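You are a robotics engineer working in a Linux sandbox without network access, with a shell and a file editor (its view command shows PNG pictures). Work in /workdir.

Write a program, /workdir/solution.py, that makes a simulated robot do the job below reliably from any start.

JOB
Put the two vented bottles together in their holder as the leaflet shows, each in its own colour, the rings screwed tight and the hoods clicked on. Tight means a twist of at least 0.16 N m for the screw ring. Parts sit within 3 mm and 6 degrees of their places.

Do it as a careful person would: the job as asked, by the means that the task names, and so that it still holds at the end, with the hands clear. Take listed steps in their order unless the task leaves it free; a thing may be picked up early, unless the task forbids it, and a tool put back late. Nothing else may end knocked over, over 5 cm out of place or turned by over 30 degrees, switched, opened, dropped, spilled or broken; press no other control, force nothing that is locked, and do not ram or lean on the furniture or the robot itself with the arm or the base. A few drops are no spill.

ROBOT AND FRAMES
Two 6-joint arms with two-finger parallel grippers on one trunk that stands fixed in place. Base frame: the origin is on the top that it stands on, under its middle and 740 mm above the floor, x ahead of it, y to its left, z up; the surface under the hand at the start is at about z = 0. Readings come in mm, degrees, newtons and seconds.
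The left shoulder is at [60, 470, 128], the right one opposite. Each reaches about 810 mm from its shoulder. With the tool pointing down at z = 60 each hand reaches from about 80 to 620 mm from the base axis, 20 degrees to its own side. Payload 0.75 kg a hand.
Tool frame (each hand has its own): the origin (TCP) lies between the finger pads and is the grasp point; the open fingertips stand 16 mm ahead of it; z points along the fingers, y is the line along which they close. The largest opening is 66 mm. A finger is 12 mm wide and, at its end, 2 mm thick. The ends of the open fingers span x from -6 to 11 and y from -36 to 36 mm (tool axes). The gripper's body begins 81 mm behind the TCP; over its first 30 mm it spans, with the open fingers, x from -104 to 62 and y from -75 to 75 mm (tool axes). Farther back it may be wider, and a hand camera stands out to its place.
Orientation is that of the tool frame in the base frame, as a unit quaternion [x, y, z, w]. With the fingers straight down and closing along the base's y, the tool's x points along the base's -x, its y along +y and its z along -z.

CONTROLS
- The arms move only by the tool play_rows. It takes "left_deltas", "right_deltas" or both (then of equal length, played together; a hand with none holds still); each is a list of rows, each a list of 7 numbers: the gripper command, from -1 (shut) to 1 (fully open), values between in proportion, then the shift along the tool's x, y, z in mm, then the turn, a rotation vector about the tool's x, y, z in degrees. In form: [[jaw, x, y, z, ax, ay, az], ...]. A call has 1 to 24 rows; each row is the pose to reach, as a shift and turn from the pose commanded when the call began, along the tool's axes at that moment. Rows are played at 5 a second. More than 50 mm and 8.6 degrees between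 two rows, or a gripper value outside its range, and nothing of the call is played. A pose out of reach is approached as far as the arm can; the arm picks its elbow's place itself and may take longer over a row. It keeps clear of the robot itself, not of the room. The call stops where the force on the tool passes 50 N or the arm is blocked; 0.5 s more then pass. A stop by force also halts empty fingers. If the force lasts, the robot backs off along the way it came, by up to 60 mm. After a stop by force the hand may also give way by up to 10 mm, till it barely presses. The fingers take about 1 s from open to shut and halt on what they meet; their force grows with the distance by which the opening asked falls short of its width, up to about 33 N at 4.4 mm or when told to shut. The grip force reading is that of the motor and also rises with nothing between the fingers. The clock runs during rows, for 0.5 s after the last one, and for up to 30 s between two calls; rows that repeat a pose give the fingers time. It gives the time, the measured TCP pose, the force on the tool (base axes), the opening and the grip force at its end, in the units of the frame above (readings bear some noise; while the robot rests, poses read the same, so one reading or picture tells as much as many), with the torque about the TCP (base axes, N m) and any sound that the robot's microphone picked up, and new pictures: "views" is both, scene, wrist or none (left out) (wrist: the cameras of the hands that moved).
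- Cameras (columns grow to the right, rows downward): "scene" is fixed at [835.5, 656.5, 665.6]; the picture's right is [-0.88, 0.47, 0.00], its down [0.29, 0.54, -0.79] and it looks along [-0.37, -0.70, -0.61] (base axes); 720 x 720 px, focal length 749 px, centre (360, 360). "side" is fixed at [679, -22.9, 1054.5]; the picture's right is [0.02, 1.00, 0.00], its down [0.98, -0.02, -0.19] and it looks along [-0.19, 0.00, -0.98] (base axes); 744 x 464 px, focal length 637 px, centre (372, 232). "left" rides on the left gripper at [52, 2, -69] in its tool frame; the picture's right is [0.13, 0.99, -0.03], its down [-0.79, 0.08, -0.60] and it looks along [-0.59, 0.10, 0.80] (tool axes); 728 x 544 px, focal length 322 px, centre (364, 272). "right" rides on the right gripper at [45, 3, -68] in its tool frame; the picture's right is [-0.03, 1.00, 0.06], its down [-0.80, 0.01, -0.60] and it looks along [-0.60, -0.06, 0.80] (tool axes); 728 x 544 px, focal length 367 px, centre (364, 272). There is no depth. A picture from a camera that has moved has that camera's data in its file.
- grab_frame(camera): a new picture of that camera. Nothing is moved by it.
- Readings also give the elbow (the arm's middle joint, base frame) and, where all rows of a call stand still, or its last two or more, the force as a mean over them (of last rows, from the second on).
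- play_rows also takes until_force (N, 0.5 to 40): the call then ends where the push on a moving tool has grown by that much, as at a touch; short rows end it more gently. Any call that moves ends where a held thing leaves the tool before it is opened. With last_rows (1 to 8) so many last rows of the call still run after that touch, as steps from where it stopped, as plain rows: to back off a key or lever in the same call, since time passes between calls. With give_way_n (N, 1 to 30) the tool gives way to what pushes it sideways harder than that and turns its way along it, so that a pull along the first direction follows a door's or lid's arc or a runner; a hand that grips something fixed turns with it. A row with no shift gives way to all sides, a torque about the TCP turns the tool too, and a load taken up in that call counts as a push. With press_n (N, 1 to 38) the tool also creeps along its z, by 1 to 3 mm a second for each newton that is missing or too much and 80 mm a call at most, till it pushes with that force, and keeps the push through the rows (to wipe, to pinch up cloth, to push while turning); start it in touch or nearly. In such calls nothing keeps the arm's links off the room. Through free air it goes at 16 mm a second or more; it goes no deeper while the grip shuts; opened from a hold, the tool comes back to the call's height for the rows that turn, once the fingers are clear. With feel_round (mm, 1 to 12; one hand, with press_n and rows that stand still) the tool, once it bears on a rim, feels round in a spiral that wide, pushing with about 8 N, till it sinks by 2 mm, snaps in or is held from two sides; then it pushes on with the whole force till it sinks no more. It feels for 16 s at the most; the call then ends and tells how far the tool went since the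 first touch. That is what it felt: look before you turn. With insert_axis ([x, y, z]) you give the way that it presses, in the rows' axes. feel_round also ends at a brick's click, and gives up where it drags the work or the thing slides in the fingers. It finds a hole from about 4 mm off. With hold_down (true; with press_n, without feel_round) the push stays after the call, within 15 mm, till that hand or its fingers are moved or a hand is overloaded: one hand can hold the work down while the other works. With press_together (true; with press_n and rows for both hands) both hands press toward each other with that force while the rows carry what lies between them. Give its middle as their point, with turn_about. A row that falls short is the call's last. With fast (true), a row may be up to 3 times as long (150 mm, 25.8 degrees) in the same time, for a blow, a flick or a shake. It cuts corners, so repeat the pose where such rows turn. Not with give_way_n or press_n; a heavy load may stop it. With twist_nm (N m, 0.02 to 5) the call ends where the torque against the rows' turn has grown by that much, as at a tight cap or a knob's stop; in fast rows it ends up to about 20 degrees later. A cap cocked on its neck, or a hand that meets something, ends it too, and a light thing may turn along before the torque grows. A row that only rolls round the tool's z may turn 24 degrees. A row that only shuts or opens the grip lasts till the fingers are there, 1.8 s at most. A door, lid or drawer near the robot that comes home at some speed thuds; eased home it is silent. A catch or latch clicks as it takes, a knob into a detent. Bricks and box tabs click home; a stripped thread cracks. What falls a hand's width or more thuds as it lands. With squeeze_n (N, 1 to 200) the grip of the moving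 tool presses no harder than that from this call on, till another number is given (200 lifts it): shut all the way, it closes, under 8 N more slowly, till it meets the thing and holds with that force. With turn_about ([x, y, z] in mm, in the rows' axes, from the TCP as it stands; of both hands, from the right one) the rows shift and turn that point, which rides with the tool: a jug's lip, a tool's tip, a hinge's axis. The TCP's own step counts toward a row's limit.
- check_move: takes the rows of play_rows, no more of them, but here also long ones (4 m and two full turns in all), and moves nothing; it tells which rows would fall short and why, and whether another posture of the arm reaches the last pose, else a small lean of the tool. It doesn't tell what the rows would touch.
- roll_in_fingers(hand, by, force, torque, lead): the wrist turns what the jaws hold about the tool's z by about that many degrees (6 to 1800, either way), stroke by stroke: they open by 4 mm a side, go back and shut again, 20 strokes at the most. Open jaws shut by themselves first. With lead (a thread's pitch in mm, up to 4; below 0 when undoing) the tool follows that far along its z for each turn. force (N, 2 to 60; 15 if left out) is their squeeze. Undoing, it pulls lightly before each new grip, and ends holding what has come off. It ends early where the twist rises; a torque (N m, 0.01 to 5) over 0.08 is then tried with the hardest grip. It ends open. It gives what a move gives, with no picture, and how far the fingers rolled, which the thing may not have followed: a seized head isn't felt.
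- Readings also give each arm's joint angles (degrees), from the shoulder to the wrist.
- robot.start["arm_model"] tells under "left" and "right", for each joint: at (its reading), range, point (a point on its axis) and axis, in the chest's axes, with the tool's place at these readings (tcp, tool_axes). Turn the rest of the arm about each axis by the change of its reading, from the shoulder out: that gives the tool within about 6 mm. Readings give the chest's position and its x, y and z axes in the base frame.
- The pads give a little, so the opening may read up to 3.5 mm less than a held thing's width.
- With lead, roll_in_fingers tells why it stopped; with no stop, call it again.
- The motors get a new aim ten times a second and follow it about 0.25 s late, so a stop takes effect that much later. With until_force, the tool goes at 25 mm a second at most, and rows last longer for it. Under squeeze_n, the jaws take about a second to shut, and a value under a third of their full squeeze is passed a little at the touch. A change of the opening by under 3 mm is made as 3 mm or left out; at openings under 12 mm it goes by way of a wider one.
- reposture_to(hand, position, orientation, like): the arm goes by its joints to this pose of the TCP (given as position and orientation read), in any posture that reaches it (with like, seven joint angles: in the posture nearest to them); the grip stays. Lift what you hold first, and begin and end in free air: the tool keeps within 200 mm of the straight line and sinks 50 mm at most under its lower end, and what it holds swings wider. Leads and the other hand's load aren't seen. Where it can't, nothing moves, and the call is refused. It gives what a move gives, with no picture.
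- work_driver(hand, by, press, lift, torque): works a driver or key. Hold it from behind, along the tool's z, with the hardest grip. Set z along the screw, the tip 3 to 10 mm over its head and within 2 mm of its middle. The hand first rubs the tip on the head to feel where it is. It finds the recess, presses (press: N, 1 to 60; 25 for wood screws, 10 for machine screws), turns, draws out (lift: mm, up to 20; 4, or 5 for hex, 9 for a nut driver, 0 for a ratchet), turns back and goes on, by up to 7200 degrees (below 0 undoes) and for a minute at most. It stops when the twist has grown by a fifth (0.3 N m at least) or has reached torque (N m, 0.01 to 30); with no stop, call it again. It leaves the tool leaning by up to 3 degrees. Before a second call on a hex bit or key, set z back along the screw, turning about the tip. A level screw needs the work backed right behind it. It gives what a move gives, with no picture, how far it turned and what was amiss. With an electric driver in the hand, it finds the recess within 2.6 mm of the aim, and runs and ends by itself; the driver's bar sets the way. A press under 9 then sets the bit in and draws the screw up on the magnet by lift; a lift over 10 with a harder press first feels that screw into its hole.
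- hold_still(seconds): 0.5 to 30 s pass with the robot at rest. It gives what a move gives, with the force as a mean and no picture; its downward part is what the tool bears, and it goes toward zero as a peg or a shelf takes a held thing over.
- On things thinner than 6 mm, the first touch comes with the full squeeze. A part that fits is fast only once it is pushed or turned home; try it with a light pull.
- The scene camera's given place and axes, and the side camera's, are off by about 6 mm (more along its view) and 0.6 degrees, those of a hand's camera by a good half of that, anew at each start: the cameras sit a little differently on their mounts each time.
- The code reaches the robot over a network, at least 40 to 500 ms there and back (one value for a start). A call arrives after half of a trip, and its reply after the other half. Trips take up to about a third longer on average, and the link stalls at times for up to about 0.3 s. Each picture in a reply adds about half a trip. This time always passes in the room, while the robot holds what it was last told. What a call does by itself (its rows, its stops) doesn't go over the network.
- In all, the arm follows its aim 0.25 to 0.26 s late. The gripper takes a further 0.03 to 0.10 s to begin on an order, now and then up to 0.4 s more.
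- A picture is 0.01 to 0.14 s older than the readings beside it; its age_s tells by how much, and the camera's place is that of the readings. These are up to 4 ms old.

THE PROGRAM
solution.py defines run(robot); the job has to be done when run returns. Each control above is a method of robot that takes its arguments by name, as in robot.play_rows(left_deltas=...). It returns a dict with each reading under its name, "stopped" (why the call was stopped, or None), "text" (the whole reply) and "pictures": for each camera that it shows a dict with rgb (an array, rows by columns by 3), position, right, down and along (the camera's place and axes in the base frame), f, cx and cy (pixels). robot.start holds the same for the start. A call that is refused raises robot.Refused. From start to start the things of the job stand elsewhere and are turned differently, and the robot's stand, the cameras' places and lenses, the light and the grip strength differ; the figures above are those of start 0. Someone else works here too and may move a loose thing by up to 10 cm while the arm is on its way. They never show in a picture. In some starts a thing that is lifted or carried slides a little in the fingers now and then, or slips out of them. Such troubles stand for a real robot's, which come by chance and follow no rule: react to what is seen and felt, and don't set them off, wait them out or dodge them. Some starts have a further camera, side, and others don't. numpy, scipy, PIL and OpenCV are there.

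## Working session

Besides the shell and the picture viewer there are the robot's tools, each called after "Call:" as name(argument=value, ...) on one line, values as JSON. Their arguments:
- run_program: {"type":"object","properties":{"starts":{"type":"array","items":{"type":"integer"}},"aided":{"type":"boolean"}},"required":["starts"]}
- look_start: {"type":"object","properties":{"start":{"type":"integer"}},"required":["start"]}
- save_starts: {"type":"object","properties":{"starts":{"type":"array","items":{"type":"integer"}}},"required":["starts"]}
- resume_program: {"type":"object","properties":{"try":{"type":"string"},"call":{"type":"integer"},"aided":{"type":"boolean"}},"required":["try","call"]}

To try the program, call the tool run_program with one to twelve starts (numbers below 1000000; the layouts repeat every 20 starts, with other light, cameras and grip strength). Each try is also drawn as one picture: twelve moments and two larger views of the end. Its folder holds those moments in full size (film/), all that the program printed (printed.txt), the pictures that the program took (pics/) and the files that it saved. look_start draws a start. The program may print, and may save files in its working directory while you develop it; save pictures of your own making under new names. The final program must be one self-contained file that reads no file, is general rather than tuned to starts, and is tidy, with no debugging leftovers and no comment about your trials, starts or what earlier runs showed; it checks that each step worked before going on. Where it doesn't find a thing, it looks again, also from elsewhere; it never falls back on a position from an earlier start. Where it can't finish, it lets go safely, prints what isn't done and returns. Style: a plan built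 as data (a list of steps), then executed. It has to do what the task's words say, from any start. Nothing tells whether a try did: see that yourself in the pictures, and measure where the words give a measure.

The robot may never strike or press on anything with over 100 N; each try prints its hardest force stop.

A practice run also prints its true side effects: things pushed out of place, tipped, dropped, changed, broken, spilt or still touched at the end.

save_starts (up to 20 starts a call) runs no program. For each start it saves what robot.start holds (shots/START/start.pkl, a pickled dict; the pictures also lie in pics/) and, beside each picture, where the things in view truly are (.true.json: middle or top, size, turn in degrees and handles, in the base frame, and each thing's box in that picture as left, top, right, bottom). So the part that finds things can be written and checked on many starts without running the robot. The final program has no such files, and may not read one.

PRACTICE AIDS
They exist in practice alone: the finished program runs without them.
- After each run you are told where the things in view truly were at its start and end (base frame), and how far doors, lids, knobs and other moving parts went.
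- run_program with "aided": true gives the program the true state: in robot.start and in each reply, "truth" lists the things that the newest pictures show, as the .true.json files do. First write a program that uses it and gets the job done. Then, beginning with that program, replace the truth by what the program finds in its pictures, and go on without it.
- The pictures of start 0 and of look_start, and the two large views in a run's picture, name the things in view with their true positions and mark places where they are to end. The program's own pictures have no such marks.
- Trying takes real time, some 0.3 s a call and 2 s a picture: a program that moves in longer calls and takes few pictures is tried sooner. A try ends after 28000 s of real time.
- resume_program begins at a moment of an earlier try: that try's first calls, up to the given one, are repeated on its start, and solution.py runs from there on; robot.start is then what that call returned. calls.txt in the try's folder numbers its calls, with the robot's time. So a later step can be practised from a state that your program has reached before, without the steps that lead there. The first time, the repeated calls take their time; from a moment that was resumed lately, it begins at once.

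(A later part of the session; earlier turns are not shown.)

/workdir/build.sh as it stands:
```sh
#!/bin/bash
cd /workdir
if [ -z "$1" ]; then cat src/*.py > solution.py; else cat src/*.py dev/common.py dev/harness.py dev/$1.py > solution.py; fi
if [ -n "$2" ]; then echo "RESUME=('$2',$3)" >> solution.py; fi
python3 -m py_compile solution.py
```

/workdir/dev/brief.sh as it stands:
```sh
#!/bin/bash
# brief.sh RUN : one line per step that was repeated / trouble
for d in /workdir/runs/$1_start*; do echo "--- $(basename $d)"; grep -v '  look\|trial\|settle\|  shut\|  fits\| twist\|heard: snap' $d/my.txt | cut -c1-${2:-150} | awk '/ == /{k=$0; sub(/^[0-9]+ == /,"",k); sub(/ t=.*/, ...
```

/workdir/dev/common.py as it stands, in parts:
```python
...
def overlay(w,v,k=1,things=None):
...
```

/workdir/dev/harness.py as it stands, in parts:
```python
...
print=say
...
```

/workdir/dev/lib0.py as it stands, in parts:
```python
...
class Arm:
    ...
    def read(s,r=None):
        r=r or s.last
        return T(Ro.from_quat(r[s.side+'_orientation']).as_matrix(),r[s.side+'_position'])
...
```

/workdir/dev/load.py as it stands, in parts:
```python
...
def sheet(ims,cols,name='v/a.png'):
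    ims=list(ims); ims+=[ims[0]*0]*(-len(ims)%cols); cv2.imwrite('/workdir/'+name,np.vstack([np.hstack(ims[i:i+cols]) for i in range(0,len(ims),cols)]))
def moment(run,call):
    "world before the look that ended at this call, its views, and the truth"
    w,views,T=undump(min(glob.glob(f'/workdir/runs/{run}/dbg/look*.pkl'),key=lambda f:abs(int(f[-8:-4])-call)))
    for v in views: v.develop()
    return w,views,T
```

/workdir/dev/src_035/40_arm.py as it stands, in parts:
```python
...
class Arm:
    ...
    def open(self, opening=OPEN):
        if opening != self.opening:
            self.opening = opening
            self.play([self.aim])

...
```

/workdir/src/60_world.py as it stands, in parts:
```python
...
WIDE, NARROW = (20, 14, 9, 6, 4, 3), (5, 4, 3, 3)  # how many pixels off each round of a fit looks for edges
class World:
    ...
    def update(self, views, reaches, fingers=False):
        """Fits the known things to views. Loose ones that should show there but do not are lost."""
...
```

Call:
run_program(starts=[127,1012,1018,1000,1002,1020,1014,1007,1009,36], aided=true)

```text
start 127: the program ran to its end; ended at 1289 s after 657 calls; force stops 0; side effects: none; picture: runs/038_start127/film.png
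truly, at the start (base frame, mm): twin bottle holder middle [405.0, -65.0, 11.0], turned 92.0 degrees; vented bottle middle [384.0, -455.0, 46.0], turned 161.0 degrees; vent tube middle [430.0, -355.0, 40.0], turned -129.0 degrees; latex teat middle [408.0, -279.0, 18.0], turned 113.0 degrees; vented bottle middle [369.0, 313.0, 46.0], turned -130.0 degrees; vent tube middle [276.0, 308.0, 30.0], turned 147.0 degrees; latex teat middle [374.0, 138.0, 18.0], turned 92.0 degrees; screw ring middle [446.0, 161.0, 9.0], turned -169.0 degrees; bottle hood middle [442.0, 264.0, 18.0], turned 38.0 degrees; screw ring middle [482.0, -318.0, 9.0], turned 101.0 degrees; bottle hood middle [478.0, -445.0, 18.0], turned -124.0 degrees; leaflet middle [184.0, -120.0, 128.0], turned 90.0 degrees; bottle parts tray middle [414.0, 221.0, 19.0], turned 92.0 degrees; bottle parts tray middle [455.0, -376.0, 19.0], turned 85.0 degrees
truly, at the end (base frame, mm): twin bottle holder middle [398.0, -65.0, 11.0], turned 94.0 degrees; vented bottle middle [401.0, -121.0, 51.0], turned 46.0 degrees; vent tube middle [402.0, -121.0, 70.0], turned 100.0 degrees; latex teat middle [402.0, -121.0, 119.0], turned -33.0 degrees; vented bottle middle [393.0, -10.0, 51.0], turned 77.0 degrees; vent tube middle [393.0, -10.0, 70.0], turned 77.0 degrees; latex teat middle [393.0, -10.0, 119.0], turned -73.0 degrees; screw ring middle [401.0, -121.0, 100.0], turned 52.0 degrees; bottle hood middle [401.0, -121.0, 124.0], turned 30.0 degrees; screw ring middle [393.0, -10.0, 100.0], turned -29.0 degrees; bottle hood middle [393.0, -10.0, 124.0], turned -115.0 degrees; bottle parts tray middle [454.0, -376.0, 19.0], turned 85.0 degrees; bottle parts tray middle [414.0, 221.0, 19.0], turned 92.0 degrees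; leaflet middle [184.0, -120.0, 128.0], turned 90.0 degrees

start 1012: the program ran to its end; ended at 991 s after 632 calls; force stops 0; side effects: none; picture: runs/038_start1012/film.png
truly, at the start (base frame, mm): twin bottle holder middle [491.0, -38.0, 12.0], turned -73.0 degrees; vented bottle middle [504.0, -393.0, 48.0], turned 70.0 degrees; vent tube middle [475.0, -307.0, 41.0], turned -159.0 degrees; latex teat middle [485.0, -234.0, 20.0], turned 86.0 degrees; vented bottle middle [382.0, 321.0, 48.0], turned -47.0 degrees; vent tube middle [606.0, 247.0, 10.0], turned -38.0 degrees; latex teat middle [403.0, 169.0, 20.0], turned 94.0 degrees; screw ring middle [570.0, -266.0, 11.0], turned -48.0 degrees; bottle hood middle [432.0, 280.0, 20.0], turned -141.0 degrees; screw ring middle [501.0, 168.0, 11.0], turned 174.0 degrees; bottle hood middle [581.0, -340.0, 20.0], turned -41.0 degrees; bottle parts tray middle [439.0, 252.0, 20.0], turned 94.0 degrees; leaflet middle [230.0, 23.0, 130.0], turned 97.0 degrees; teal mailer left inner wall middle [482.0, -547.0, -147.0], turned to -0.0 degrees (shut 90.0, open 0.0)
truly, at the end (base frame, mm): twin bottle holder middle [483.0, -43.0, 12.0], turned -74.0 degrees; vented bottle middle [497.0, -95.0, 52.0], turned -120.0 degrees; vent tube middle [497.0, -95.0, 72.0], turned 7.0 degrees; latex teat middle [498.0, -95.0, 121.0], turned -139.0 degrees; vented bottle middle [467.0, 10.0, 52.0], turned 65.0 degrees; vent tube middle [467.0, 10.0, 72.0], turned 65.0 degrees; latex teat middle [467.0, 10.0, 121.0], turned -135.0 degrees; screw ring middle [497.0, -95.0, 101.0], turned 85.0 degrees; bottle hood middle [497.0, -95.0, 125.0], turned -137.0 degrees; screw ring middle [467.0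, 10.0, 101.0], turned 56.0 degrees; bottle hood middle [467.0, 10.0, 125.0], turned -9.0 degrees; bottle parts tray middle [441.0, 248.0, 20.0], turned 95.0 degrees; bottle parts tray middle [523.0, -324.0, 20.0], turned 98.0 degrees; leaflet middle [230.0, 23.0, 130.0], turned 97.0 degrees
truly, parts that move: teal mailer left inner wall turns from 90 (shut) to 0 (open) degrees: -0 at the start, -0 to -0 on the way, -0 at the end

start 1018: the program ran to its end; ended at 1060 s after 650 calls; force stops 0; side effects: none; picture: runs/038_start1018/film.png
truly, at the start (base frame, mm): twin bottle holder middle [424.0, 52.0, 15.0], turned 93.0 degrees; vented bottle middle [436.0, -382.0, 53.0], turned 71.0 degrees; vent tube middle [449.0, -273.0, 46.0], turned 100.0 degrees; latex teat middle [433.0, -179.0, 23.0], turned -146.0 degrees; vented bottle middle [357.0, 415.0, 53.0], turned 76.0 degrees; vent tube middle [544.0, 392.0, 18.0], turned 116.0 degrees; latex teat middle [385.0, 234.0, 23.0], turned 93.0 degrees; screw ring middle [485.0, 277.0, 13.0], turned -1.0 degrees; bottle hood middle [434.0, 432.0, 23.0], turned -1.0 degrees; screw ring middle [512.0, -218.0, 13.0], turned -160.0 degrees; bottle hood middle [532.0, -318.0, 23.0], turned -102.0 degrees; bottle parts tray middle [426.0, 324.0, 23.0], turned 93.0 degrees; leaflet middle [194.0, 55.0, 131.0], turned 98.0 degrees; bottle parts tray middle [481.0, -284.0, 23.0], turned 90.0 degrees
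truly, at the end (base frame, mm): twin bottle holder middle [423.0, 51.0, 15.0], turned 93.0 degrees; vented bottle middle [426.0, -8.0, 58.0], turned 3.0 degrees; vent tube middle [426.0, -8.0, 79.0], turned 46.0 degrees; latex teat middle [427.0, -8.0, 132.0], turned 119.0 degrees; vented bottle middle [420.0, 110.0, 58.0], turned -77.0 degrees; vent tube middle [420.0, 109.0, 79.0], turned -119.0 degrees; latex teat middle [420.0, 109.0, 132.0], turned -27.0 degrees; screw ring middle [426.0, -8.0, 111.0], turned -173.0 degrees; bottle hood middle [426.0, -8.0, 138.0], turned 23.0 degrees; screw ring middle [420.0, 110.0, 111.0], turned -28.0 degrees; bottle hood middle [420.0, 110.0, 138.0], turned -86.0 degrees; bottle parts tray middle [426.0, 325.0, 23.0], turned 93.0 degrees; bottle parts tray middle [481.0, -284.0, 23.0], turned 90.0 degrees; leaflet middle [194.0, 55.0, 131.0], turned 98.0 degrees

start 1000: the program ran to its end; ended at 1159 s after 602 calls; force stops 0; side effects: none; picture: runs/038_start1000/film.png
truly, at the start (base frame, mm): twin bottle holder middle [401.0, -3.0, 16.0], turned 92.0 degrees; vented bottle middle [432.0, -402.0, 53.0], turned 85.0 degrees; vent tube middle [399.0, -286.0, 47.0], turned -90.0 degrees; latex teat middle [416.0, -212.0, 24.0], turned -33.0 degrees; vented bottle middle [375.0, 376.0, 53.0], turned -94.0 degrees; vent tube middle [392.0, 269.0, 47.0], turned 108.0 degrees; latex teat middle [369.0, 196.0, 24.0], turned 92.0 degrees; screw ring middle [490.0, -233.0, 14.0], turned -124.0 degrees; bottle hood middle [483.0, -333.0, 24.0], turned 113.0 degrees; screw ring middle [471.0, 233.0, 14.0], turned -98.0 degrees; bottle hood middle [469.0, 374.0, 24.0], turned 67.0 degrees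; bottle parts tray middle [411.0, 283.0, 24.0], turned 92.0 degrees; leaflet middle [185.0, 54.0, 132.0], turned 89.0 degrees; bottle parts tray middle [460.0, -300.0, 24.0], turned 95.0 degrees
truly, at the end (base frame, mm): twin bottle holder middle [388.0, 2.0, 16.0], turned 93.0 degrees; vented bottle middle [392.0, -56.0, 58.0], turned -174.0 degrees; vent tube middle [392.0, -56.0, 79.0], turned -3.0 degrees; latex teat middle [392.0, -57.0, 130.0], turned 63.0 degrees; vented bottle middle [385.0, 60.0, 58.0], turned -32.0 degrees; vent tube middle [386.0, 60.0, 79.0], turned -173.0 degrees; latex teat middle [385.0, 60.0, 130.0], turned -167.0 degrees; screw ring middle [392.0, -56.0, 110.0], turned 13.0 degrees; bottle hood middle [392.0, -56.0, 135.0], turned 129.0 degrees; screw ring middle [385.0, 60.0, 110.0], turned 75.0 degrees; bottle hood middle [385.0, 60.0, 135.0], turned 57.0 degrees; bottle parts tray middle [411.0, 283.0, 24.0], turned 92.0 degrees; bottle parts tray middle [460.0, -300.0, 24.0], turned 95.0 degrees; leaflet middle [185.0, 54.0, 132.0], turned 89.0 degrees

start 1002: the program ran to its end; ended at 1064 s after 620 calls; force stops 0; side effects: none; picture: runs/038_start1002/film.png
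truly, at the start (base frame, mm): twin bottle holder middle [428.0, -8.0, 6.0], turned 84.0 degrees; vented bottle middle [464.0, 340.0, 41.0], turned -122.0 degrees; vent tube middle [419.0, -291.0, 34.0], turned 93.0 degrees; latex teat middle [409.0, -233.0, 13.0], turned 60.0 degrees; vented bottle middle [372.0, -369.0, 41.0], turned -149.0 degrees; vent tube middle [377.0, 299.0, 5.0], turned 95.0 degrees; latex teat middle [427.0, 199.0, 13.0], turned 84.0 degrees; screw ring middle [493.0, 214.0, 4.0], turned -101.0 degrees; bottle hood middle [454.0, -372.0, 13.0], turned -13.0 degrees; screw ring middle [487.0, -261.0, 4.0], turned 119.0 degrees; bottle hood middle [626.0, 265.0, 9.0], turned -147.0 degrees; leaflet middle [200.0, -31.0, 123.0], turned 94.0 degrees; bottle parts tray middle [477.0, 273.0, 14.0], turned 84.0 degrees; bottle parts tray middle [449.0, -320.0, 14.0], turned 77.0 degrees
truly, at the end (base frame, mm): twin bottle holder middle [429.0, -7.0, 6.0], turned 84.0 degrees; vented bottle middle [424.0, -60.0, 45.0], turned -51.0 degrees; vent tube middle [424.0, -60.0, 64.0], turned -117.0 degrees; latex teat middle [424.0, -60.0, 113.0], turned -146.0 degrees; vented bottle middle [433.0, 47.0, 45.0], turned 0.0 degrees; vent tube middle [433.0, 47.0, 64.0], turned -157.0 degrees; latex teat middle [433.0, 47.0, 113.0], turned -139.0 degrees; screw ring middle [424.0, -60.0, 93.0], turned 33.0 degrees; bottle hood middle [424.0, -60.0, 117.0], turned -50.0 degrees; screw ring middle [433.0, 47.0, 93.0], turned -53.0 degrees; bottle hood middle [433.0, 47.0, 117.0], turned -168.0 degrees; bottle parts tray middle [449.0, -320.0, 14.0], turned 77.0 degrees; bottle parts tray middle [477.0, 273.0, 14.0], turned 84.0 degrees; leaflet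 middle [200.0, -31.0, 123.0], turned 94.0 degrees

start 1020: the program ran to its end; ended at 938 s after 655 calls; force stops 0; side effects: none; picture: runs/038_start1020/film.png
truly, at the start (base frame, mm): twin bottle holder middle [401.0, -3.0, 16.0], turned 92.0 degrees; vented bottle middle [432.0, -402.0, 53.0], turned 85.0 degrees; vent tube middle [399.0, -286.0, 47.0], turned -90.0 degrees; latex teat middle [416.0, -212.0, 24.0], turned -33.0 degrees; vented bottle middle [375.0, 376.0, 53.0], turned -94.0 degrees; vent tube middle [392.0, 269.0, 47.0], turned 108.0 degrees; latex teat middle [369.0, 196.0, 24.0], turned 92.0 degrees; screw ring middle [490.0, -233.0, 14.0], turned -124.0 degrees; bottle hood middle [483.0, -333.0, 24.0], turned 113.0 degrees; screw ring middle [471.0, 233.0, 14.0], turned -98.0 degrees; bottle hood middle [469.0, 374.0, 24.0], turned 67.0 degrees; leaflet middle [185.0, 54.0, 132.0], turned 89.0 degrees; bottle parts tray middle [411.0, 283.0, 24.0], turned 92.0 degrees; bottle parts tray middle [460.0, -300.0, 24.0], turned 95.0 degrees
truly, at the end (base frame, mm): twin bottle holder middle [393.0, 3.0, 16.0], turned 89.0 degrees; vented bottle middle [392.0, -55.0, 58.0], turned -153.0 degrees; vent tube middle [392.0, -55.0, 79.0], turned 29.0 degrees; latex teat middle [392.0, -55.0, 130.0], turned 99.0 degrees; vented bottle middle [394.0, 62.0, 58.0], turned 7.0 degrees; vent tube middle [394.0, 62.0, 79.0], turned -123.0 degrees; latex teat middle [393.0, 61.0, 130.0], turned -136.0 degrees; screw ring middle [392.0, -55.0, 110.0], turned 28.0 degrees; bottle hood middle [392.0, -55.0, 135.0], turned 149.0 degrees; screw ring middle [394.0, 62.0, 110.0], turned 143.0 degrees; bottle hood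 middle [394.0, 62.0, 135.0], turned 15.0 degrees; bottle parts tray middle [411.0, 283.0, 24.0], turned 92.0 degrees; bottle parts tray middle [459.0, -300.0, 24.0], turned 95.0 degrees; leaflet middle [185.0, 54.0, 132.0], turned 89.0 degrees

start 1014: the program ran to its end; ended at 1108 s after 651 calls; force stops 0; side effects: none; picture: runs/038_start1014/film.png
truly, at the start (base frame, mm): twin bottle holder middle [502.0, 1.0, 12.0], turned -100.0 degrees; vented bottle middle [430.0, -425.0, 50.0], turned 88.0 degrees; vent tube middle [459.0, -345.0, 43.0], turned 178.0 degrees; latex teat middle [465.0, -268.0, 20.0], turned -52.0 degrees; vented bottle middle [482.0, 308.0, 50.0], turned 45.0 degrees; vent tube middle [577.0, 370.0, 14.0], turned -92.0 degrees; latex teat middle [465.0, 182.0, 20.0], turned 86.0 degrees; screw ring middle [555.0, 211.0, 11.0], turned -154.0 degrees; bottle hood middle [546.0, -373.0, 20.0], turned 163.0 degrees; screw ring middle [535.0, -282.0, 11.0], turned 10.0 degrees; bottle hood middle [657.0, 309.0, 16.0], turned 67.0 degrees; teal mailer left inner wall middle [390.0, -561.0, -147.0], turned to -0.0 degrees (shut 90.0, open 0.0)
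truly, at the end (base frame, mm): twin bottle holder middle [491.0, 9.0, 12.0], turned -98.0 degrees; vented bottle middle [482.0, -49.0, 55.0], turned 37.0 degrees; vent tube middle [482.0, -50.0, 76.0], turned 126.0 degrees; latex teat middle [481.0, -49.0, 128.0], turned -105.0 degrees; vented bottle middle [498.0, 68.0, 55.0], turned -91.0 degrees; vent tube middle [498.0, 68.0, 76.0], turned -145.0 degrees; latex teat middle [498.0, 67.0, 128.0], turned -33.0 degrees; screw ring middle [482.0, -49.0, 107.0], turned 88.0 degrees; bottle hood middle [482.0, -49.0, 133.0], turned -161.0 degrees; screw ring middle [498.0, 68.0, 107.0], turned -23.0 degrees; bottle hood middle [498.0, 68.0, 133.0], turned 38.0 degrees; bottle parts tray middle [506.0, -339.0, 21.0], turned 80.0 degrees; bottle parts tray middle [516.0, 265.0, 21.0], turned 86.0 degrees; leaflet middle [264.0, 6.0, 129.0], turned 81.0 degrees
truly, parts that move: teal mailer left inner wall turns from 90 (shut) to 0 (open) degrees: -0 at the start, -0 to -0 on the way, -0 at the end

start 1007: the program ran to its end; ended at 1170 s after 678 calls; force stops 0; side effects: none; picture: runs/038_start1007/film.png
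truly, at the start (base frame, mm): twin bottle holder middle [405.0, -65.0, 11.0], turned 92.0 degrees; vented bottle middle [384.0, -455.0, 46.0], turned 161.0 degrees; vent tube middle [430.0, -355.0, 40.0], turned -129.0 degrees; latex teat middle [408.0, -279.0, 18.0], turned 113.0 degrees; vented bottle middle [369.0, 313.0, 46.0], turned -130.0 degrees; vent tube middle [275.0, 268.0, 36.0], turned 130.0 degrees; latex teat middle [374.0, 138.0, 18.0], turned 92.0 degrees; screw ring middle [446.0, 161.0, 9.0], turned -169.0 degrees; bottle hood middle [442.0, 264.0, 18.0], turned 38.0 degrees; screw ring middle [482.0, -318.0, 9.0], turned 101.0 degrees; bottle hood middle [478.0, -445.0, 18.0], turned -124.0 degrees; leaflet middle [184.0, -120.0, 128.0], turned 90.0 degrees; bottle parts tray middle [414.0, 221.0, 19.0], turned 92.0 degrees; bottle parts tray middle [455.0, -376.0, 19.0], turned 85.0 degrees
truly, at the end (base frame, mm): twin bottle holder middle [392.0, -58.0, 11.0], turned 95.0 degrees; vented bottle middle [397.0, -113.0, 51.0], turned 96.0 degrees; vent tube middle [396.0, -113.0, 70.0], turned 142.0 degrees; latex teat middle [396.0, -113.0, 119.0], turned 30.0 degrees; vented bottle middle [386.0, -3.0, 51.0], turned 73.0 degrees; vent tube middle [386.0, -3.0, 70.0], turned -174.0 degrees; latex teat middle [386.0, -3.0, 119.0], turned -78.0 degrees; screw ring middle [397.0, -113.0, 100.0], turned 9.0 degrees; bottle hood middle [397.0, -113.0, 124.0], turned 41.0 degrees; screw ring middle [386.0, -3.0, 100.0], turned -5.0 degrees; bottle hood middle [386.0, -3.0, 124.0], turned -122.0 degrees; bottle parts tray middle [455.0, -376.0, 19.0], turned 85.0 degrees; bottle parts tray middle [414.0, 220.0, 19.0], turned 92.0 degrees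; leaflet middle [184.0, -120.0, 128.0], turned 90.0 degrees

start 1009: the program ran to its end; ended at 961 s after 622 calls; force stops 0; side effects: none; picture: runs/038_start1009/film.png
truly, at the start (base frame, mm): twin bottle holder middle [477.0, -16.0, 11.0], turned 96.0 degrees; vented bottle middle [470.0, 369.0, 49.0], turned 100.0 degrees; vent tube middle [509.0, -308.0, 42.0], turned -165.0 degrees; latex teat middle [539.0, -199.0, 19.0], turned -172.0 degrees; vented bottle middle [516.0, -371.0, 49.0], turned 127.0 degrees; vent tube middle [397.0, 243.0, 42.0], turned -125.0 degrees; latex teat middle [443.0, 195.0, 19.0], turned 72.0 degrees; screw ring middle [483.0, 252.0, 10.0], turned 98.0 degrees; bottle hood middle [625.0, -355.0, 19.0], turned 141.0 degrees; screw ring middle [613.0, -227.0, 10.0], turned -26.0 degrees; bottle hood middle [598.0, 376.0, 15.0], turned 142.0 degrees; leaflet middle [252.0, -62.0, 128.0], turned 96.0 degrees; bottle parts tray middle [466.0, 270.0, 20.0], turned 108.0 degrees; bottle parts tray middle [573.0, -291.0, 20.0], turned 95.0 degrees
truly, at the end (base frame, mm): twin bottle holder middle [470.0, -12.0, 11.0], turned 98.0 degrees; vented bottle middle [478.0, -70.0, 54.0], turned -97.0 degrees; vent tube middle [477.0, -70.0, 75.0], turned 132.0 degrees; latex teat middle [477.0, -70.0, 127.0], turned 128.0 degrees; vented bottle middle [462.0, 46.0, 54.0], turned -26.0 degrees; vent tube middle [463.0, 45.0, 75.0], turned 86.0 degrees; latex teat middle [463.0, 45.0, 127.0], turned -142.0 degrees; screw ring middle [478.0, -70.0, 106.0], turned -170.0 degrees; bottle hood middle [478.0, -70.0, 132.0], turned -178.0 degrees; screw ring middle [462.0, 46.0, 106.0], turned 127.0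 degrees; bottle hood middle [462.0, 46.0, 132.0], turned 137.0 degrees; bottle parts tray middle [463.0, 275.0, 20.0], turned 108.0 degrees; bottle parts tray middle [573.0, -291.0, 20.0], turned 95.0 degrees; leaflet middle [252.0, -62.0, 128.0], turned 96.0 degrees

start 36: the program ran to its end; ended at 1058 s after 599 calls; force stops 0; side effects: none; picture: runs/038_start36/film.png
truly, at the start (base frame, mm): twin bottle holder middle [443.0, -13.0, 10.0], turned 95.0 degrees; vented bottle middle [369.0, 354.0, 46.0], turned 124.0 degrees; vent tube middle [427.0, -299.0, 40.0], turned -54.0 degrees; latex teat middle [437.0, -217.0, 18.0], turned 95.0 degrees; vented bottle middle [459.0, -387.0, 46.0], turned 97.0 degrees; vent tube middle [395.0, 245.0, 40.0], turned 62.0 degrees; latex teat middle [401.0, 187.0, 18.0], turned 95.0 degrees; screw ring middle [462.0, 219.0, 9.0], turned 20.0 degrees; bottle hood middle [526.0, -360.0, 18.0], turned -153.0 degrees; screw ring middle [521.0, -215.0, 9.0], turned -157.0 degrees; bottle hood middle [485.0, 327.0, 18.0], turned 71.0 degrees; leaflet middle [214.0, 10.0, 127.0], turned 104.0 degrees; bottle parts tray middle [437.0, 273.0, 18.0], turned 95.0 degrees; bottle parts tray middle [488.0, -295.0, 18.0], turned 95.0 degrees
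truly, at the end (base frame, mm): twin bottle holder middle [438.0, -15.0, 10.0], turned 95.0 degrees; vented bottle middle [443.0, -71.0, 51.0], turned -5.0 degrees; vent tube middle [444.0, -71.0, 71.0], turned 173.0 degrees; latex teat middle [444.0, -71.0, 121.0], turned -48.0 degrees; vented bottle middle [434.0, 40.0, 51.0], turned -53.0 degrees; vent tube middle [434.0, 40.0, 71.0], turned -120.0 degrees; latex teat middle [434.0, 40.0, 121.0], turned -116.0 degrees; screw ring middle [443.0, -71.0, 101.0], turned -154.0 degrees; bottle hood middle [443.0, -71.0, 126.0], turned -84.0 degrees; screw ring middle [434.0, 40.0, 101.0], turned -27.0 degrees; bottle hood middle [434.0, 40.0, 126.0], turned 63.0 degrees; bottle parts tray middle [437.0, 273.0, 18.0], turned 95.0 degrees; bottle parts tray middle [488.0, -295.0, 18.0], turned 95.0 degrees; leaflet middle [214.0, 10.0, 127.0], turned 104.0 degrees
```

```bash
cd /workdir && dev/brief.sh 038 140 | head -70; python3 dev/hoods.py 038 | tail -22
```

```text
--- 038_start1000
602 Both bottles are put together in the holder.
602 END t=1146 wall=1973 cpu=140 mem=412
--- 038_start1002
265 Trouble: the teal ring has moved
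267 == fit the right ring t=540 wall=1077
620 Both bottles are put together in the holder.
620 END t=1054 wall=1933 cpu=184 mem=412
--- 038_start1007
179 == fit the left vent t=390 wall=820
197 Trouble: the fingers missed the blue vent
200 == fit the left vent t=441 wall=866
203 Trouble: the blue vent has moved
205 == fit the left vent t=449 wall=875
678 Both bottles are put together in the holder.
678 END t=1161 wall=2003 cpu=195 mem=413
--- 038_start1009
622 Both bottles are put together in the holder.
622 END t=954 wall=1791 cpu=143 mem=412
--- 038_start1012
72 Trouble: the teal bottle has moved
73 == fit the right bottle t=218 wall=553
632 Both bottles are put together in the holder.
632 END t=983 wall=1865 cpu=180 mem=414
--- 038_start1014
70 == bring the holder within reach t=211 wall=550
265 Trouble: the latex teat has moved
267 == fit the left teat t=558 wall=1078
651 Both bottles are put together in the holder.
651 END t=1098 wall=2007 cpu=190 mem=411
--- 038_start1018
309   MISFIT teal ring -2.0,-1.8,6.5 t1.3 1.3/0.88
650 Both bottles are put together in the holder.
650 END t=1051 wall=1967 cpu=182 mem=414
--- 038_start1020
73 Trouble: the right arm is blocked
75 == fit the right bottle t=206 wall=384
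85 Trouble: the fingers missed the teal bottle
87 == fit the right bottle t=226 wall=425
92 Trouble: the teal bottle has moved
93 == fit the right bottle t=234 wall=444
126   MISFIT teal bottle 4.8,-5.5,21.9 t0.1 1.5/0.91
655 Both bottles are put together in the holder.
655 END t=934 wall=1668 cpu=139 mem=411
--- 038_start127
179 == fit the left vent t=423 wall=859
535 Trouble: the teal bottle does not sit in its place
657 Both bottles are put together in the holder.
657 END t=1276 wall=2189 cpu=194 mem=410
--- 038_start36
599 Both bottles are put together in the holder.
599 END t=1047 wall=1895 cpu=138 mem=409
0 
20 0.9/1.4(1/0) 0.7/1.6(0/0) 0.7/2.2(0/0) 1.2/2.5(0/1) 0.5/3.0(0/1) 1.0/3.1(1/2) 0.5/3.1(0/2) 0.8/3.2(1/2) 1.7/3.2(1/2) 0.4/3.2(0/3) 0.4/3.4(0/1) 0.4/3.6(1/2) 0.4/3.6(0/4) 0.5/3.6(0/1) 0.9/4.0(1/3) 1.0/4.2(1/3) 0.4/4.4(1/3) 0.1/4.4(1/3) 0.5/4.5(1/3) 0.4/4.5(2/4)
```

```bash
cd /workdir && cat dev/seg.sh; dev/seg.sh 038_start1020 64 130 190; echo; dev/seg.sh 038_start127 520 545 230
```

```text
#!/bin/bash
awk -v a=$2 -v b=$3 '$1>=a&&$1<=b' /workdir/runs/$1/my.txt | cut -c1-${4:-150}
68   look l ven 1.0/0.95 [1.2,-3.9,2.5 t0/0] tra 0.7/0.84 [1.0,-3.4,4.5 t0/0] hoo 0.7/0.87 [0.8,-4.6,3.5 t0/0]
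68     trial holder 0.87 [393.0  -3.0   4.0] t0 2
68     trial holder 0.50 [393.0  78.0   4.0] t0 2
68     trial holder 0.46 [392.0 -85.0   4.0] t0 2
68     trial holder 0.87 [393.0  -2.0   4.0] t0 2
68 == fit the right bottle t=190 wall=358
70   look r hoo 0.8/0.73 [0.5,-3.8,3.6 t0/0] ven 0.8/0.74 [1.0,-3.6,2.5 t0/0] tra 0.6/0.78 [1.1,-5.3,4.2 t0/0]
72   look r hoo 0.4/0.69 [0.4,-3.8,3.6 t0/0] tra 0.4/0.75 [1.0,-5.3,4.2 t0/0] ven 0.5/0.50 [1.0,-3.7,2.5 t0/0]
73 Trouble: the right arm is blocked
75 == fit the right bottle t=206 wall=384
77   look r hoo 0.7/0.72 [1.5,-3.8,3.7 t1/0] ven 0.8/0.67 [1.1,-4.6,2.5 t0/0] tra 0.6/0.79 [2.0,-5.2,4.2 t0/0]
79   look r hoo 0.4/0.79 [1.5,-3.7,3.8 t1/0] tra 0.5/0.73 [2.0,-5.2,4.2 t0/0] ven 0.6/0.49 [1.1,-4.6,2.4 t0/0]
84   settle 4 -3.4,2.9,-3.4 -> -0.7,0.3,-1.5,0.2,-0.2
85   shut r 11.0 lean 0 [  9 -68  95   3  64  -7]
85 Trouble: the fingers missed the teal bottle
87 == fit the right bottle t=226 wall=425
90   look r hoo 0.6/0.67 [1.6,-4.7,3.8 t1/0] ven 0.7/0.93 [1.2,-4.6,2.4 t0/0] tra 0.6/0.79 [1.1,-5.1,4.2 t0/0]
92   look r LOST bot 1.0/0.00 [10.6,-26.6,3.3 t0/2] hoo 0.4/0.20 [1.7,-4.6,3.8 t1/0] tra 0.5/0.66 [1.1,-5.0,4.2 t0/0]
92     trial teal bottle 0.99 [ 424.0 -384.0    8.0] t2 1
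92 Trouble: the teal bottle has moved
93 == fit the right bottle t=234 wall=444
95   look r ven 0.9/0.94 [1.4,-4.6,2.4 t0/0] hoo 0.6/0.98 [1.8,-4.6,3.9 t1/0] tra 0.6/0.72 [1.1,-5.0,4.1 t0/0]
97   look r hoo 0.3/0.95 [1.8,-4.6,4.0 t1/0] ven 0.5/0.90 [1.4,-4.6,2.5 t0/0] tra 0.5/0.72 [1.1,-5.0,4.2 t0/0]
102   settle 4 -0.8,-1.5,-1.6 -> 0.2,0.8,0.7,0.6,-0.5
103   shut r 51.1 lean 1 [ 12 -69  96   4  63  -5]
105   look r bot 1.0/1.00 [1.4,-3.8,4.7 t0/0] ven 0.6/0.93 [1.5,-4.6,2.4 t0/0] tra 0.2/0.89 [1.1,-4.9,4.1 t0/0]
110   look r bot 1.5/0.93 [0.4,-4.7,3.0 t1/1] hol 1.5/0.95 [0.3,-4.8,4.2 t0/0] lea 0.4/0.91 [0.9,-3.6,3.9 t0/0]
114   settle 4 -0.6,0.2,-3.1 -> 0.4,-0.8,-1.7,-0.7,-0.0
117   look r bot 1.5/0.91 [0.1,-5.0,2.9 t0/0] hol 1.4/0.97 [0.2,-4.9,4.3 t0/0] lea 0.4/0.92 [0.8,-3.5,3.9 t0/0]
121   settle 4 -1.9,-0.7,1.6 -> -0.5,-1.0,1.7,-0.2,-0.1
126   look r bot 1.5/0.91 [0.3,-5.2,2.5 t0/0] hol 1.4/0.99 [0.2,-5.3,4.3 t0/0] lea 0.4/0.93 [0.8,-3.4,4.0 t0/0]
126   MISFIT teal bottle 4.8,-5.5,21.9 t0.1 1.5/0.91
129   look r bot 1.5/0.94 [0.8,-5.3,2.7 t0/0] hol 1.4/0.98 [0.1,-5.2,4.4 t0/0] lea 0.4/0.92 [0.8,-3.4,4.0 t0/0]

523   look l hoo 1.1/0.40 [-4.4,-0.3,0.9 t1/0] rin 0.6/0.90 [-5.5,1.4,1.6 t1/0] rin 0.9/0.56 [-5.8,1.3,2.8 t3/0]
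525   look l hoo 1.1/0.44 [-4.4,-0.6,0.8 t1/0] rin 0.6/0.89 [-5.6,1.5,1.5 t0/0] rin 0.9/0.55 [-5.8,1.5,2.8 t3/0]
529   look r hoo 0.2/0.07 [-4.4,-0.8,0.8 t1/0] lea 0.7/0.79 [-5.9,-0.4,4.0 t0/0] rin 1.0/0.76 [-5.7,0.6,2.8 t3/0]
532   look r hoo 0.4/0.14 [-4.4,-0.8,0.8 t1/0] lea 0.3/0.93 [-5.9,-0.4,4.0 t0/0] rin 0.2/0.78 [-5.6,1.2,1.5 t1/0]
535   look r hoo 0.4/0.43 [-4.5,-0.4,0.9 t2/0] lea 0.3/0.93 [-5.9,-0.4,4.0 t0/0] rin 0.2/0.60 [-5.5,1.1,1.5 t1/0]
535   look r hoo 1.2/0.51 [-5.6,0.4,3.3 t1/0] lea 1.3/0.86 [-5.8,-0.4,4.0 t0/0] rin 0.6/0.77 [-5.5,0.9,1.5 t1/0]
535 Trouble: the teal bottle does not sit in its place
535 == fit the right bottle t=1050 wall=1863
539   look r lea 0.4/0.91 [-5.8,-0.4,3.9 t0/0] rin 0.3/0.97 [-5.7,-0.1,2.7 t3/0] hol 0.9/0.86 [-5.1,0.4,4.7 t0/0]
542   look r lea 0.2/0.98 [-5.8,-0.4,3.9 t0/0] rin 0.9/0.72 [-5.7,-0.1,2.7 t3/0] bot 0.9/0.97 [-5.3,0.2,3.1 t0/0]
545   look r lea 0.2/0.99 [-5.8,-0.4,3.9 t0/0] rin 0.4/0.96 [-5.7,0.0,2.6 t3/0] bot 0.5/0.77 [-5.4,0.4,3.0 t0/0]
545     trial teal bottle 0.47 [351.0 -93.0   7.0] t0 3
545     trial teal bottle 0.47 [351.0 -93.0   7.0] t0 3
545     trial teal bottle 0.47 [351.0 -93.0   7.0] t0 3
```

```bash
cd /workdir && cat dev/rep.py | head -40; python3 dev/rep.py 038_start1020 68 94 r bottle | cut -c1-200; dev/seg.sh 038_start127 546 570 200; ls runs/038_start1020/dbg | head -30 | tr '\n' ' '
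```

```text
"rep.py RUN a b side shapes.. : readings and truth per call"
import pickle,sys,numpy as np
run,a,b,s=sys.argv[1],int(sys.argv[2]),int(sys.argv[3]),{'l':'left','r':'right'}[sys.argv[4]]
I=lambda v:','.join('%.0f'%x for x in v)
for n,name,r,T in pickle.load(open(f'/workdir/runs/{run}/replies.pkl','rb')):
    if a<=n<=b and name!='grab_frame':
        p=r[s+'_position']; near=[min((t for t in T if t[0]==k),key=lambda t:np.linalg.norm(np.subtract(t[1],p)[:2]),default=None) for k in sys.argv[5:]]
        print(n,'t%.1f'%r['t'],I(p),'F',I(r[s+'_wrist_force']),'w',r[s+'_width'],*['%s %s t%d'%(t[0][:3],I(t[1]),t[2]) for t in near if t])
69 t198.5 438,-400,145 F 2,-0,2 w 66.0 bot 411,-357,53 t0
71 t200.3 441,-398,117 F 3,-1,16 w 65.8 bot 414,-356,53 t3
73 t202.6 457,-406,112 F 8,-2,35 w 65.1 bot 424,-359,56 t15
74 t203.8 458,-406,114 F -2,-2,5 w 65.8 bot 424,-359,57 t17
75 t205.9 459,-405,194 F -0,1,-4 w 66.0 bot 412,-354,53 t0
76 t208.5 434,-402,140 F 1,2,3 w 66.0 bot 412,-354,53 t0
78 t210.1 438,-402,116 F 1,-3,21 w 65.5 bot 414,-354,52 t2
80 t212.4 432,-398,75 F 1,0,9 w 66.0 bot 417,-351,54 t4
81 t213.5 436,-398,77 F 6,2,0 w 66.0 bot 419,-354,55 t4
82 t214.5 436,-398,77 F 2,1,2 w 66.0 bot 419,-354,55 t4
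83 t215.5 436,-399,77 F 2,2,4 w 66.0 bot 419,-354,55 t4
84 t216.5 435,-400,77 F -1,2,3 w 66.0 bot 419,-356,55 t4
85 t222.1 435,-402,78 F 0,1,6 w 11.0 bot 426,-382,55 t4
86 t223.2 435,-404,77 F 2,-0,1 w 29.2 bot 425,-379,55 t3
87 t226.0 437,-407,194 F -0,-0,-5 w 29.2 bot 423,-380,53 t0
88 t227.9 437,-407,196 F 0,-0,-3 w 66.0 bot 423,-380,53 t0
89 t229.7 436,-403,140 F 1,-1,2 w 66.0 bot 423,-380,53 t0
91 t231.3 433,-401,102 F 1,-0,3 w 66.0 bot 423,-379,54 t2
93 t234.5 433,-400,196 F 0,0,-4 w 66.0 bot 423,-380,53 t0
94 t237.1 425,-377,140 F 2,-0,3 w 66.0 bot 423,-380,53 t0
549   look r rin 1.0/0.79 [-5.7,0.1,2.6 t3/0] lea 0.4/0.94 [-5.8,-0.4,3.9 t0/0] bot 1.0/0.91 [-5.4,0.4,3.0 t0/0]
552   look r lea 0.2/0.91 [-5.8,-0.4,3.9 t0/0] rin 1.0/0.74 [-5.8,0.1,2.6 t3/0] bot 1.0/0.97 [-5.4,0.4,3.0 t0/0]
555   look r rin 1.0/0.79 [-5.8,0.2,2.6 t3/0] lea 0.2/1.00 [-5.8,-0.4,3.9 t0/0] bot 1.0/0.90 [-5.5,0.5,3.0 t0/0]
555     trial teal bottle 0.59 [351.0 -94.0   8.0] t0 3
555     trial teal bottle 0.59 [351.0 -94.0   8.0] t0 3
555     trial teal bottle 0.59 [351.0 -94.0   8.0] t0 3
555   fits teal bottle -3.0,-0.1,-2.4 t0.0 0.0/0.00
557   look r hoo 0.9/0.55 [-5.4,0.2,3.5 t1/0] rin 2.0/0.67 [-6.1,0.3,2.6 t3/0] rin 0.5/0.85 [-5.6,0.7,1.9 t1/0]
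559   look r hoo 0.9/0.55 [-5.3,0.1,3.4 t2/0] rin 2.0/0.65 [-6.2,0.3,2.6 t3/0] rin 0.5/0.87 [-5.7,0.6,1.9 t1/0]
559   fits teal bottle -2.1,1.3,-0.8 t0.6 1.0/0.81
559 == click the right hood on t=1116 wall=1939
562   look r hoo 0.5/0.44 [-5.6,-0.3,3.3 t3/0] rin 0.2/0.51 [-5.8,0.5,1.8 t1/0] rin 0.6/0.85 [-6.2,-0.0,2.6 t3/0]
564   look r hoo 0.5/0.37 [-5.3,-1.3,3.1 t3/0] rin 0.2/0.57 [-5.5,0.2,1.8 t1/0] bot 1.0/0.57 [-5.7,0.7,2.7 t1/0]
566   settle 0 0.1,0.1,-0.1 -> 0.1,0.1,-0.1,-0.0,-0.1
569    # play_rows ['heard: snap'] None
569   twist [10:8] [18:15]
job0000.pkl job0052.pkl job0068.pkl job0075.pkl job0087.pkl job0093.pkl job0143.pkl job0178.pkl job0212.pkl job0240.pkl job0272.pkl job0304.pkl job0337.pkl job0416.pkl job0447.pkl job0523.pkl job0568.pkl job0585.pkl job0623.pkl job0638.pkl look0034.jpg look0034.pkl look0037.jpg look0037.pkl look0040.jpg look0040.pkl look0043.jpg look0043.pkl look0046.jpg look0046.pkl 
```

```bash
cd /workdir && cat dev/harness.py | head -150; cat dev/load.py
```

```text
# ---- dev harness: logs, overlays, checkpoints
ST=int(re.search(r'start(\d+)',os.getcwd()).group(1)); LOGF=open('my.txt','w'); os.makedirs('dbg',exist_ok=True); RESUME=None; SPY=None
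def say(*a): LOGF.write('%d '%SPY.n+' '.join(map(str,a))+'\n'); LOGF.flush()
print=say
class Spy:
    def __init__(s,robot): s.r=robot; s.start=robot.start; s.t0=time.time(); s.Refused=robot.Refused; s.n=0; s.T={}; s.t=0
    def __getattr__(s,name):
        def f(**k):
            s.n+=1; r=getattr(s.r,name)(**k); s.t=r.get('t',s.t)
            if name=='grab_frame': s.T[k['camera']]=r.get('truth',[])
            s.last=r.get('truth',[]); REPLIES.append((s.n,name,{k:v for k,v in r.items() if k not in('pictures','text','truth')},[(NAME.get(t['name']),t['centre'],t['tilt']) for t in s.last if t['name'] in NAME]))
            ex=[l for l in r['text'].split('\n') if not l.startswith(('left_','right_','chest','t:','left joints','right joints','taken','stops so far'))]
            if ex or r['stopped']: say('   #',name,ex,r['stopped'])
            return {k:v for k,v in r.items() if k!='truth'}
        return f
def wrap(cls,name):
    def deco(f):
        old=getattr(cls,name); setattr(cls,name,lambda *a,**k:f(old,*a,**k))
    return deco
@wrap(World,'update')
def _(old,w,views,*a,**k):
    T=[t for c in {v.arm.side for v in views} for t in SPY.T[c]]; lean=[copy.copy(v) for v in views]; was=w.in_sight
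    for v in lean: v.rgb=v.tints=v.fringes=None
    dump((w,lean,T),'dbg/look%04d.pkl'%SPY.n); old(w,views,*a,**k)
    ims=[overlay(w,v,1 if len(views)<3 else .5) for v in views]; cols=min(5,len(ims)); ims+=[ims[0]*0]*(-len(ims)%cols)
    cv2.imwrite('dbg/look%04d.jpg'%SPY.n,np.vstack([np.hstack(ims[i:i+cols]) for i in range(0,len(ims),cols)]))
    low=min((v.arm for v in views),key=lambda a:abs(a.pose[1,3]))
    near=sorted((x for x in was if x.evidence.shown>.1 or x.parent in w.arms),key=lambda x:norm(x.middle-low.pose[:3,3]))[:3 if len(views)<4 else 14]
    say('  look',low.side[0],*['%s%s %.1f/%.2f [%s]'%('' if x.seen else 'LOST ',x.shape.name[:3],x.evidence.shown,x.evidence.support,v3(x.middle-t['centre'])+' t%.0f/%d'%(tilt(x.pose),t['tilt']) if t else '') for x in near for t in [true_of(T,x)]])
@wrap(World,'trial')
def _(old,w,views,x,at):
    m,sa=old(w,views,x,at)
    if m>.35: say('    trial',x,'%.2f'%m,(views[0].camera@sa)[:3,3].round(),'t%.0f'%tilt(views[0].camera@sa),len(views))
    return m,sa
@wrap(Arm,'shut')
def _(old,a,*k):
    r=old(a,*k); say('  shut',a.side[0],r,'lean %.0f'%(180-tilt(a.pose)),a.angles.round().astype(int)); return r
@wrap(Arm,'settle')
def _(old,a,target,*k,**kw):
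    n=SPY.n; g0=gap(target@shift(k[0]),a.pose@shift(k[0])); old(a,target,*k,**kw)
    say('  settle',SPY.n-n,v3(g0[:3]),'->',v3(gap(target@shift(k[0]),a.pose@shift(k[0]))[:5]))
PLAYS=[]; REPLIES=[]; TW=[]
@wrap(Arm,'roll')
def _(old,a,d):
    r=old(a,d)
    if d==13: TW.append('%.0f'%(r*100))
    return r
@wrap(Arm,'push')
def _(old,a,at,f):
    old(a,at,f); TW.append('[%d:%.0f]'%(f,a.reading('wrist_force')[2]))
@wrap(Job,'let_go')
def _(old,*a):
    if TW: say('  twist',*TW); TW.clear()
    old(*a)
@wrap(Arm,'follow')
def _(old,a,path,free=True):
    q0,trim=a.angles,a.trim.copy(); old(a,path,free); PLAYS.append((SPY.n,a.side,free,q0,np.array(path),a.aim,a.angles,trim,str(a.held)))
@wrap(Stack,'fits')
def _(old,s,part):
    r=old(s,part); m=inv(s.seat(part.shape))@part.pose; lip=Z*SEATS[part.shape].lip*part.scale
    if norm(m[:3,3])<40: say('  fits' if r else '  MISFIT',part,v3(apply(m,lip)-lip),'t%.1f'%tilt(m),'%.1f/%.2f'%(part.evidence.shown,part.evidence.support))
    return r
def run(robot):
    global SPY
    SPY=Spy(robot)
    try: experiment(SPY)
    except Exception: say(traceback.format_exc())
    pickle.dump(PLAYS,open('plays.pkl','wb')); pickle.dump(REPLIES,open('replies.pkl','wb'))
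    import resource; say('END t=%.0f wall=%.0f cpu=%.0f mem=%d'%(SPY.t,time.time()-SPY.t0,time.process_time(),resource.getrusage(0).ru_maxrss/1024))
def load_job(robot):
    if not RESUME: return Job(robot)
    job=undump('/workdir/runs/%s/dbg/job%04d.pkl'%RESUME,robot); robot.n=RESUME[1]; return job
import glob,os
os.environ['OPENBLAS_NUM_THREADS']='1'
for f in sorted(glob.glob('/workdir/src/*.py'))+['/workdir/dev/common.py']: exec(compile(open(f).read(),f,'exec'))
def sheet(ims,cols,name='v/a.png'):
    ims=list(ims); ims+=[ims[0]*0]*(-len(ims)%cols); cv2.imwrite('/workdir/'+name,np.vstack([np.hstack(ims[i:i+cols]) for i in range(0,len(ims),cols)]))
def moment(run,call):
    "world before the look that ended at this call, its views, and the truth"
    w,views,T=undump(min(glob.glob(f'/workdir/runs/{run}/dbg/look*.pkl'),key=lambda f:abs(int(f[-8:-4])-call)))
    for v in views: v.develop()
    return w,views,T
```

```bash
cd /workdir/dev && cat > q6.py <<'E'
exec(open('load.py').read())
import sys
run=sys.argv[1]; ims=[]
for c in map(int,sys.argv[3:]):
    w,views,T=moment(run,c); x=w.parts[int(sys.argv[2])]; b=x.middle
    w.update(views,WIDE); print(c,x,x.evidence,x.evidence.support,(x.middle-b).round(1),x.seen)
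    ims.append(overlay(w,views[0],1))
sheet(ims,2)
E
python3 q6.py 038_start1020 0 70 72 77 79
```

```text
70 teal bottle Evidence(shown=0.0, found=0.0, clear=np.float64(0.07776943122001684)) 0.0 [-0.0  0.1 -0.1] True
72 teal bottle Evidence(shown=0.0, found=0.0, clear=np.float64(0.11338899615917698)) 0.0 [-0.0 -0.1 -0.1] True
77 teal bottle Evidence(shown=0.0, found=0.0, clear=np.float64(0.06460544696139467)) 0.0 [0.1 0.0 0.0] True
79 teal bottle Evidence(shown=0.0, found=0.0, clear=np.float64(0.1023188669624256)) 0.0 [ 0.2 -0.4 -0.0] True
```

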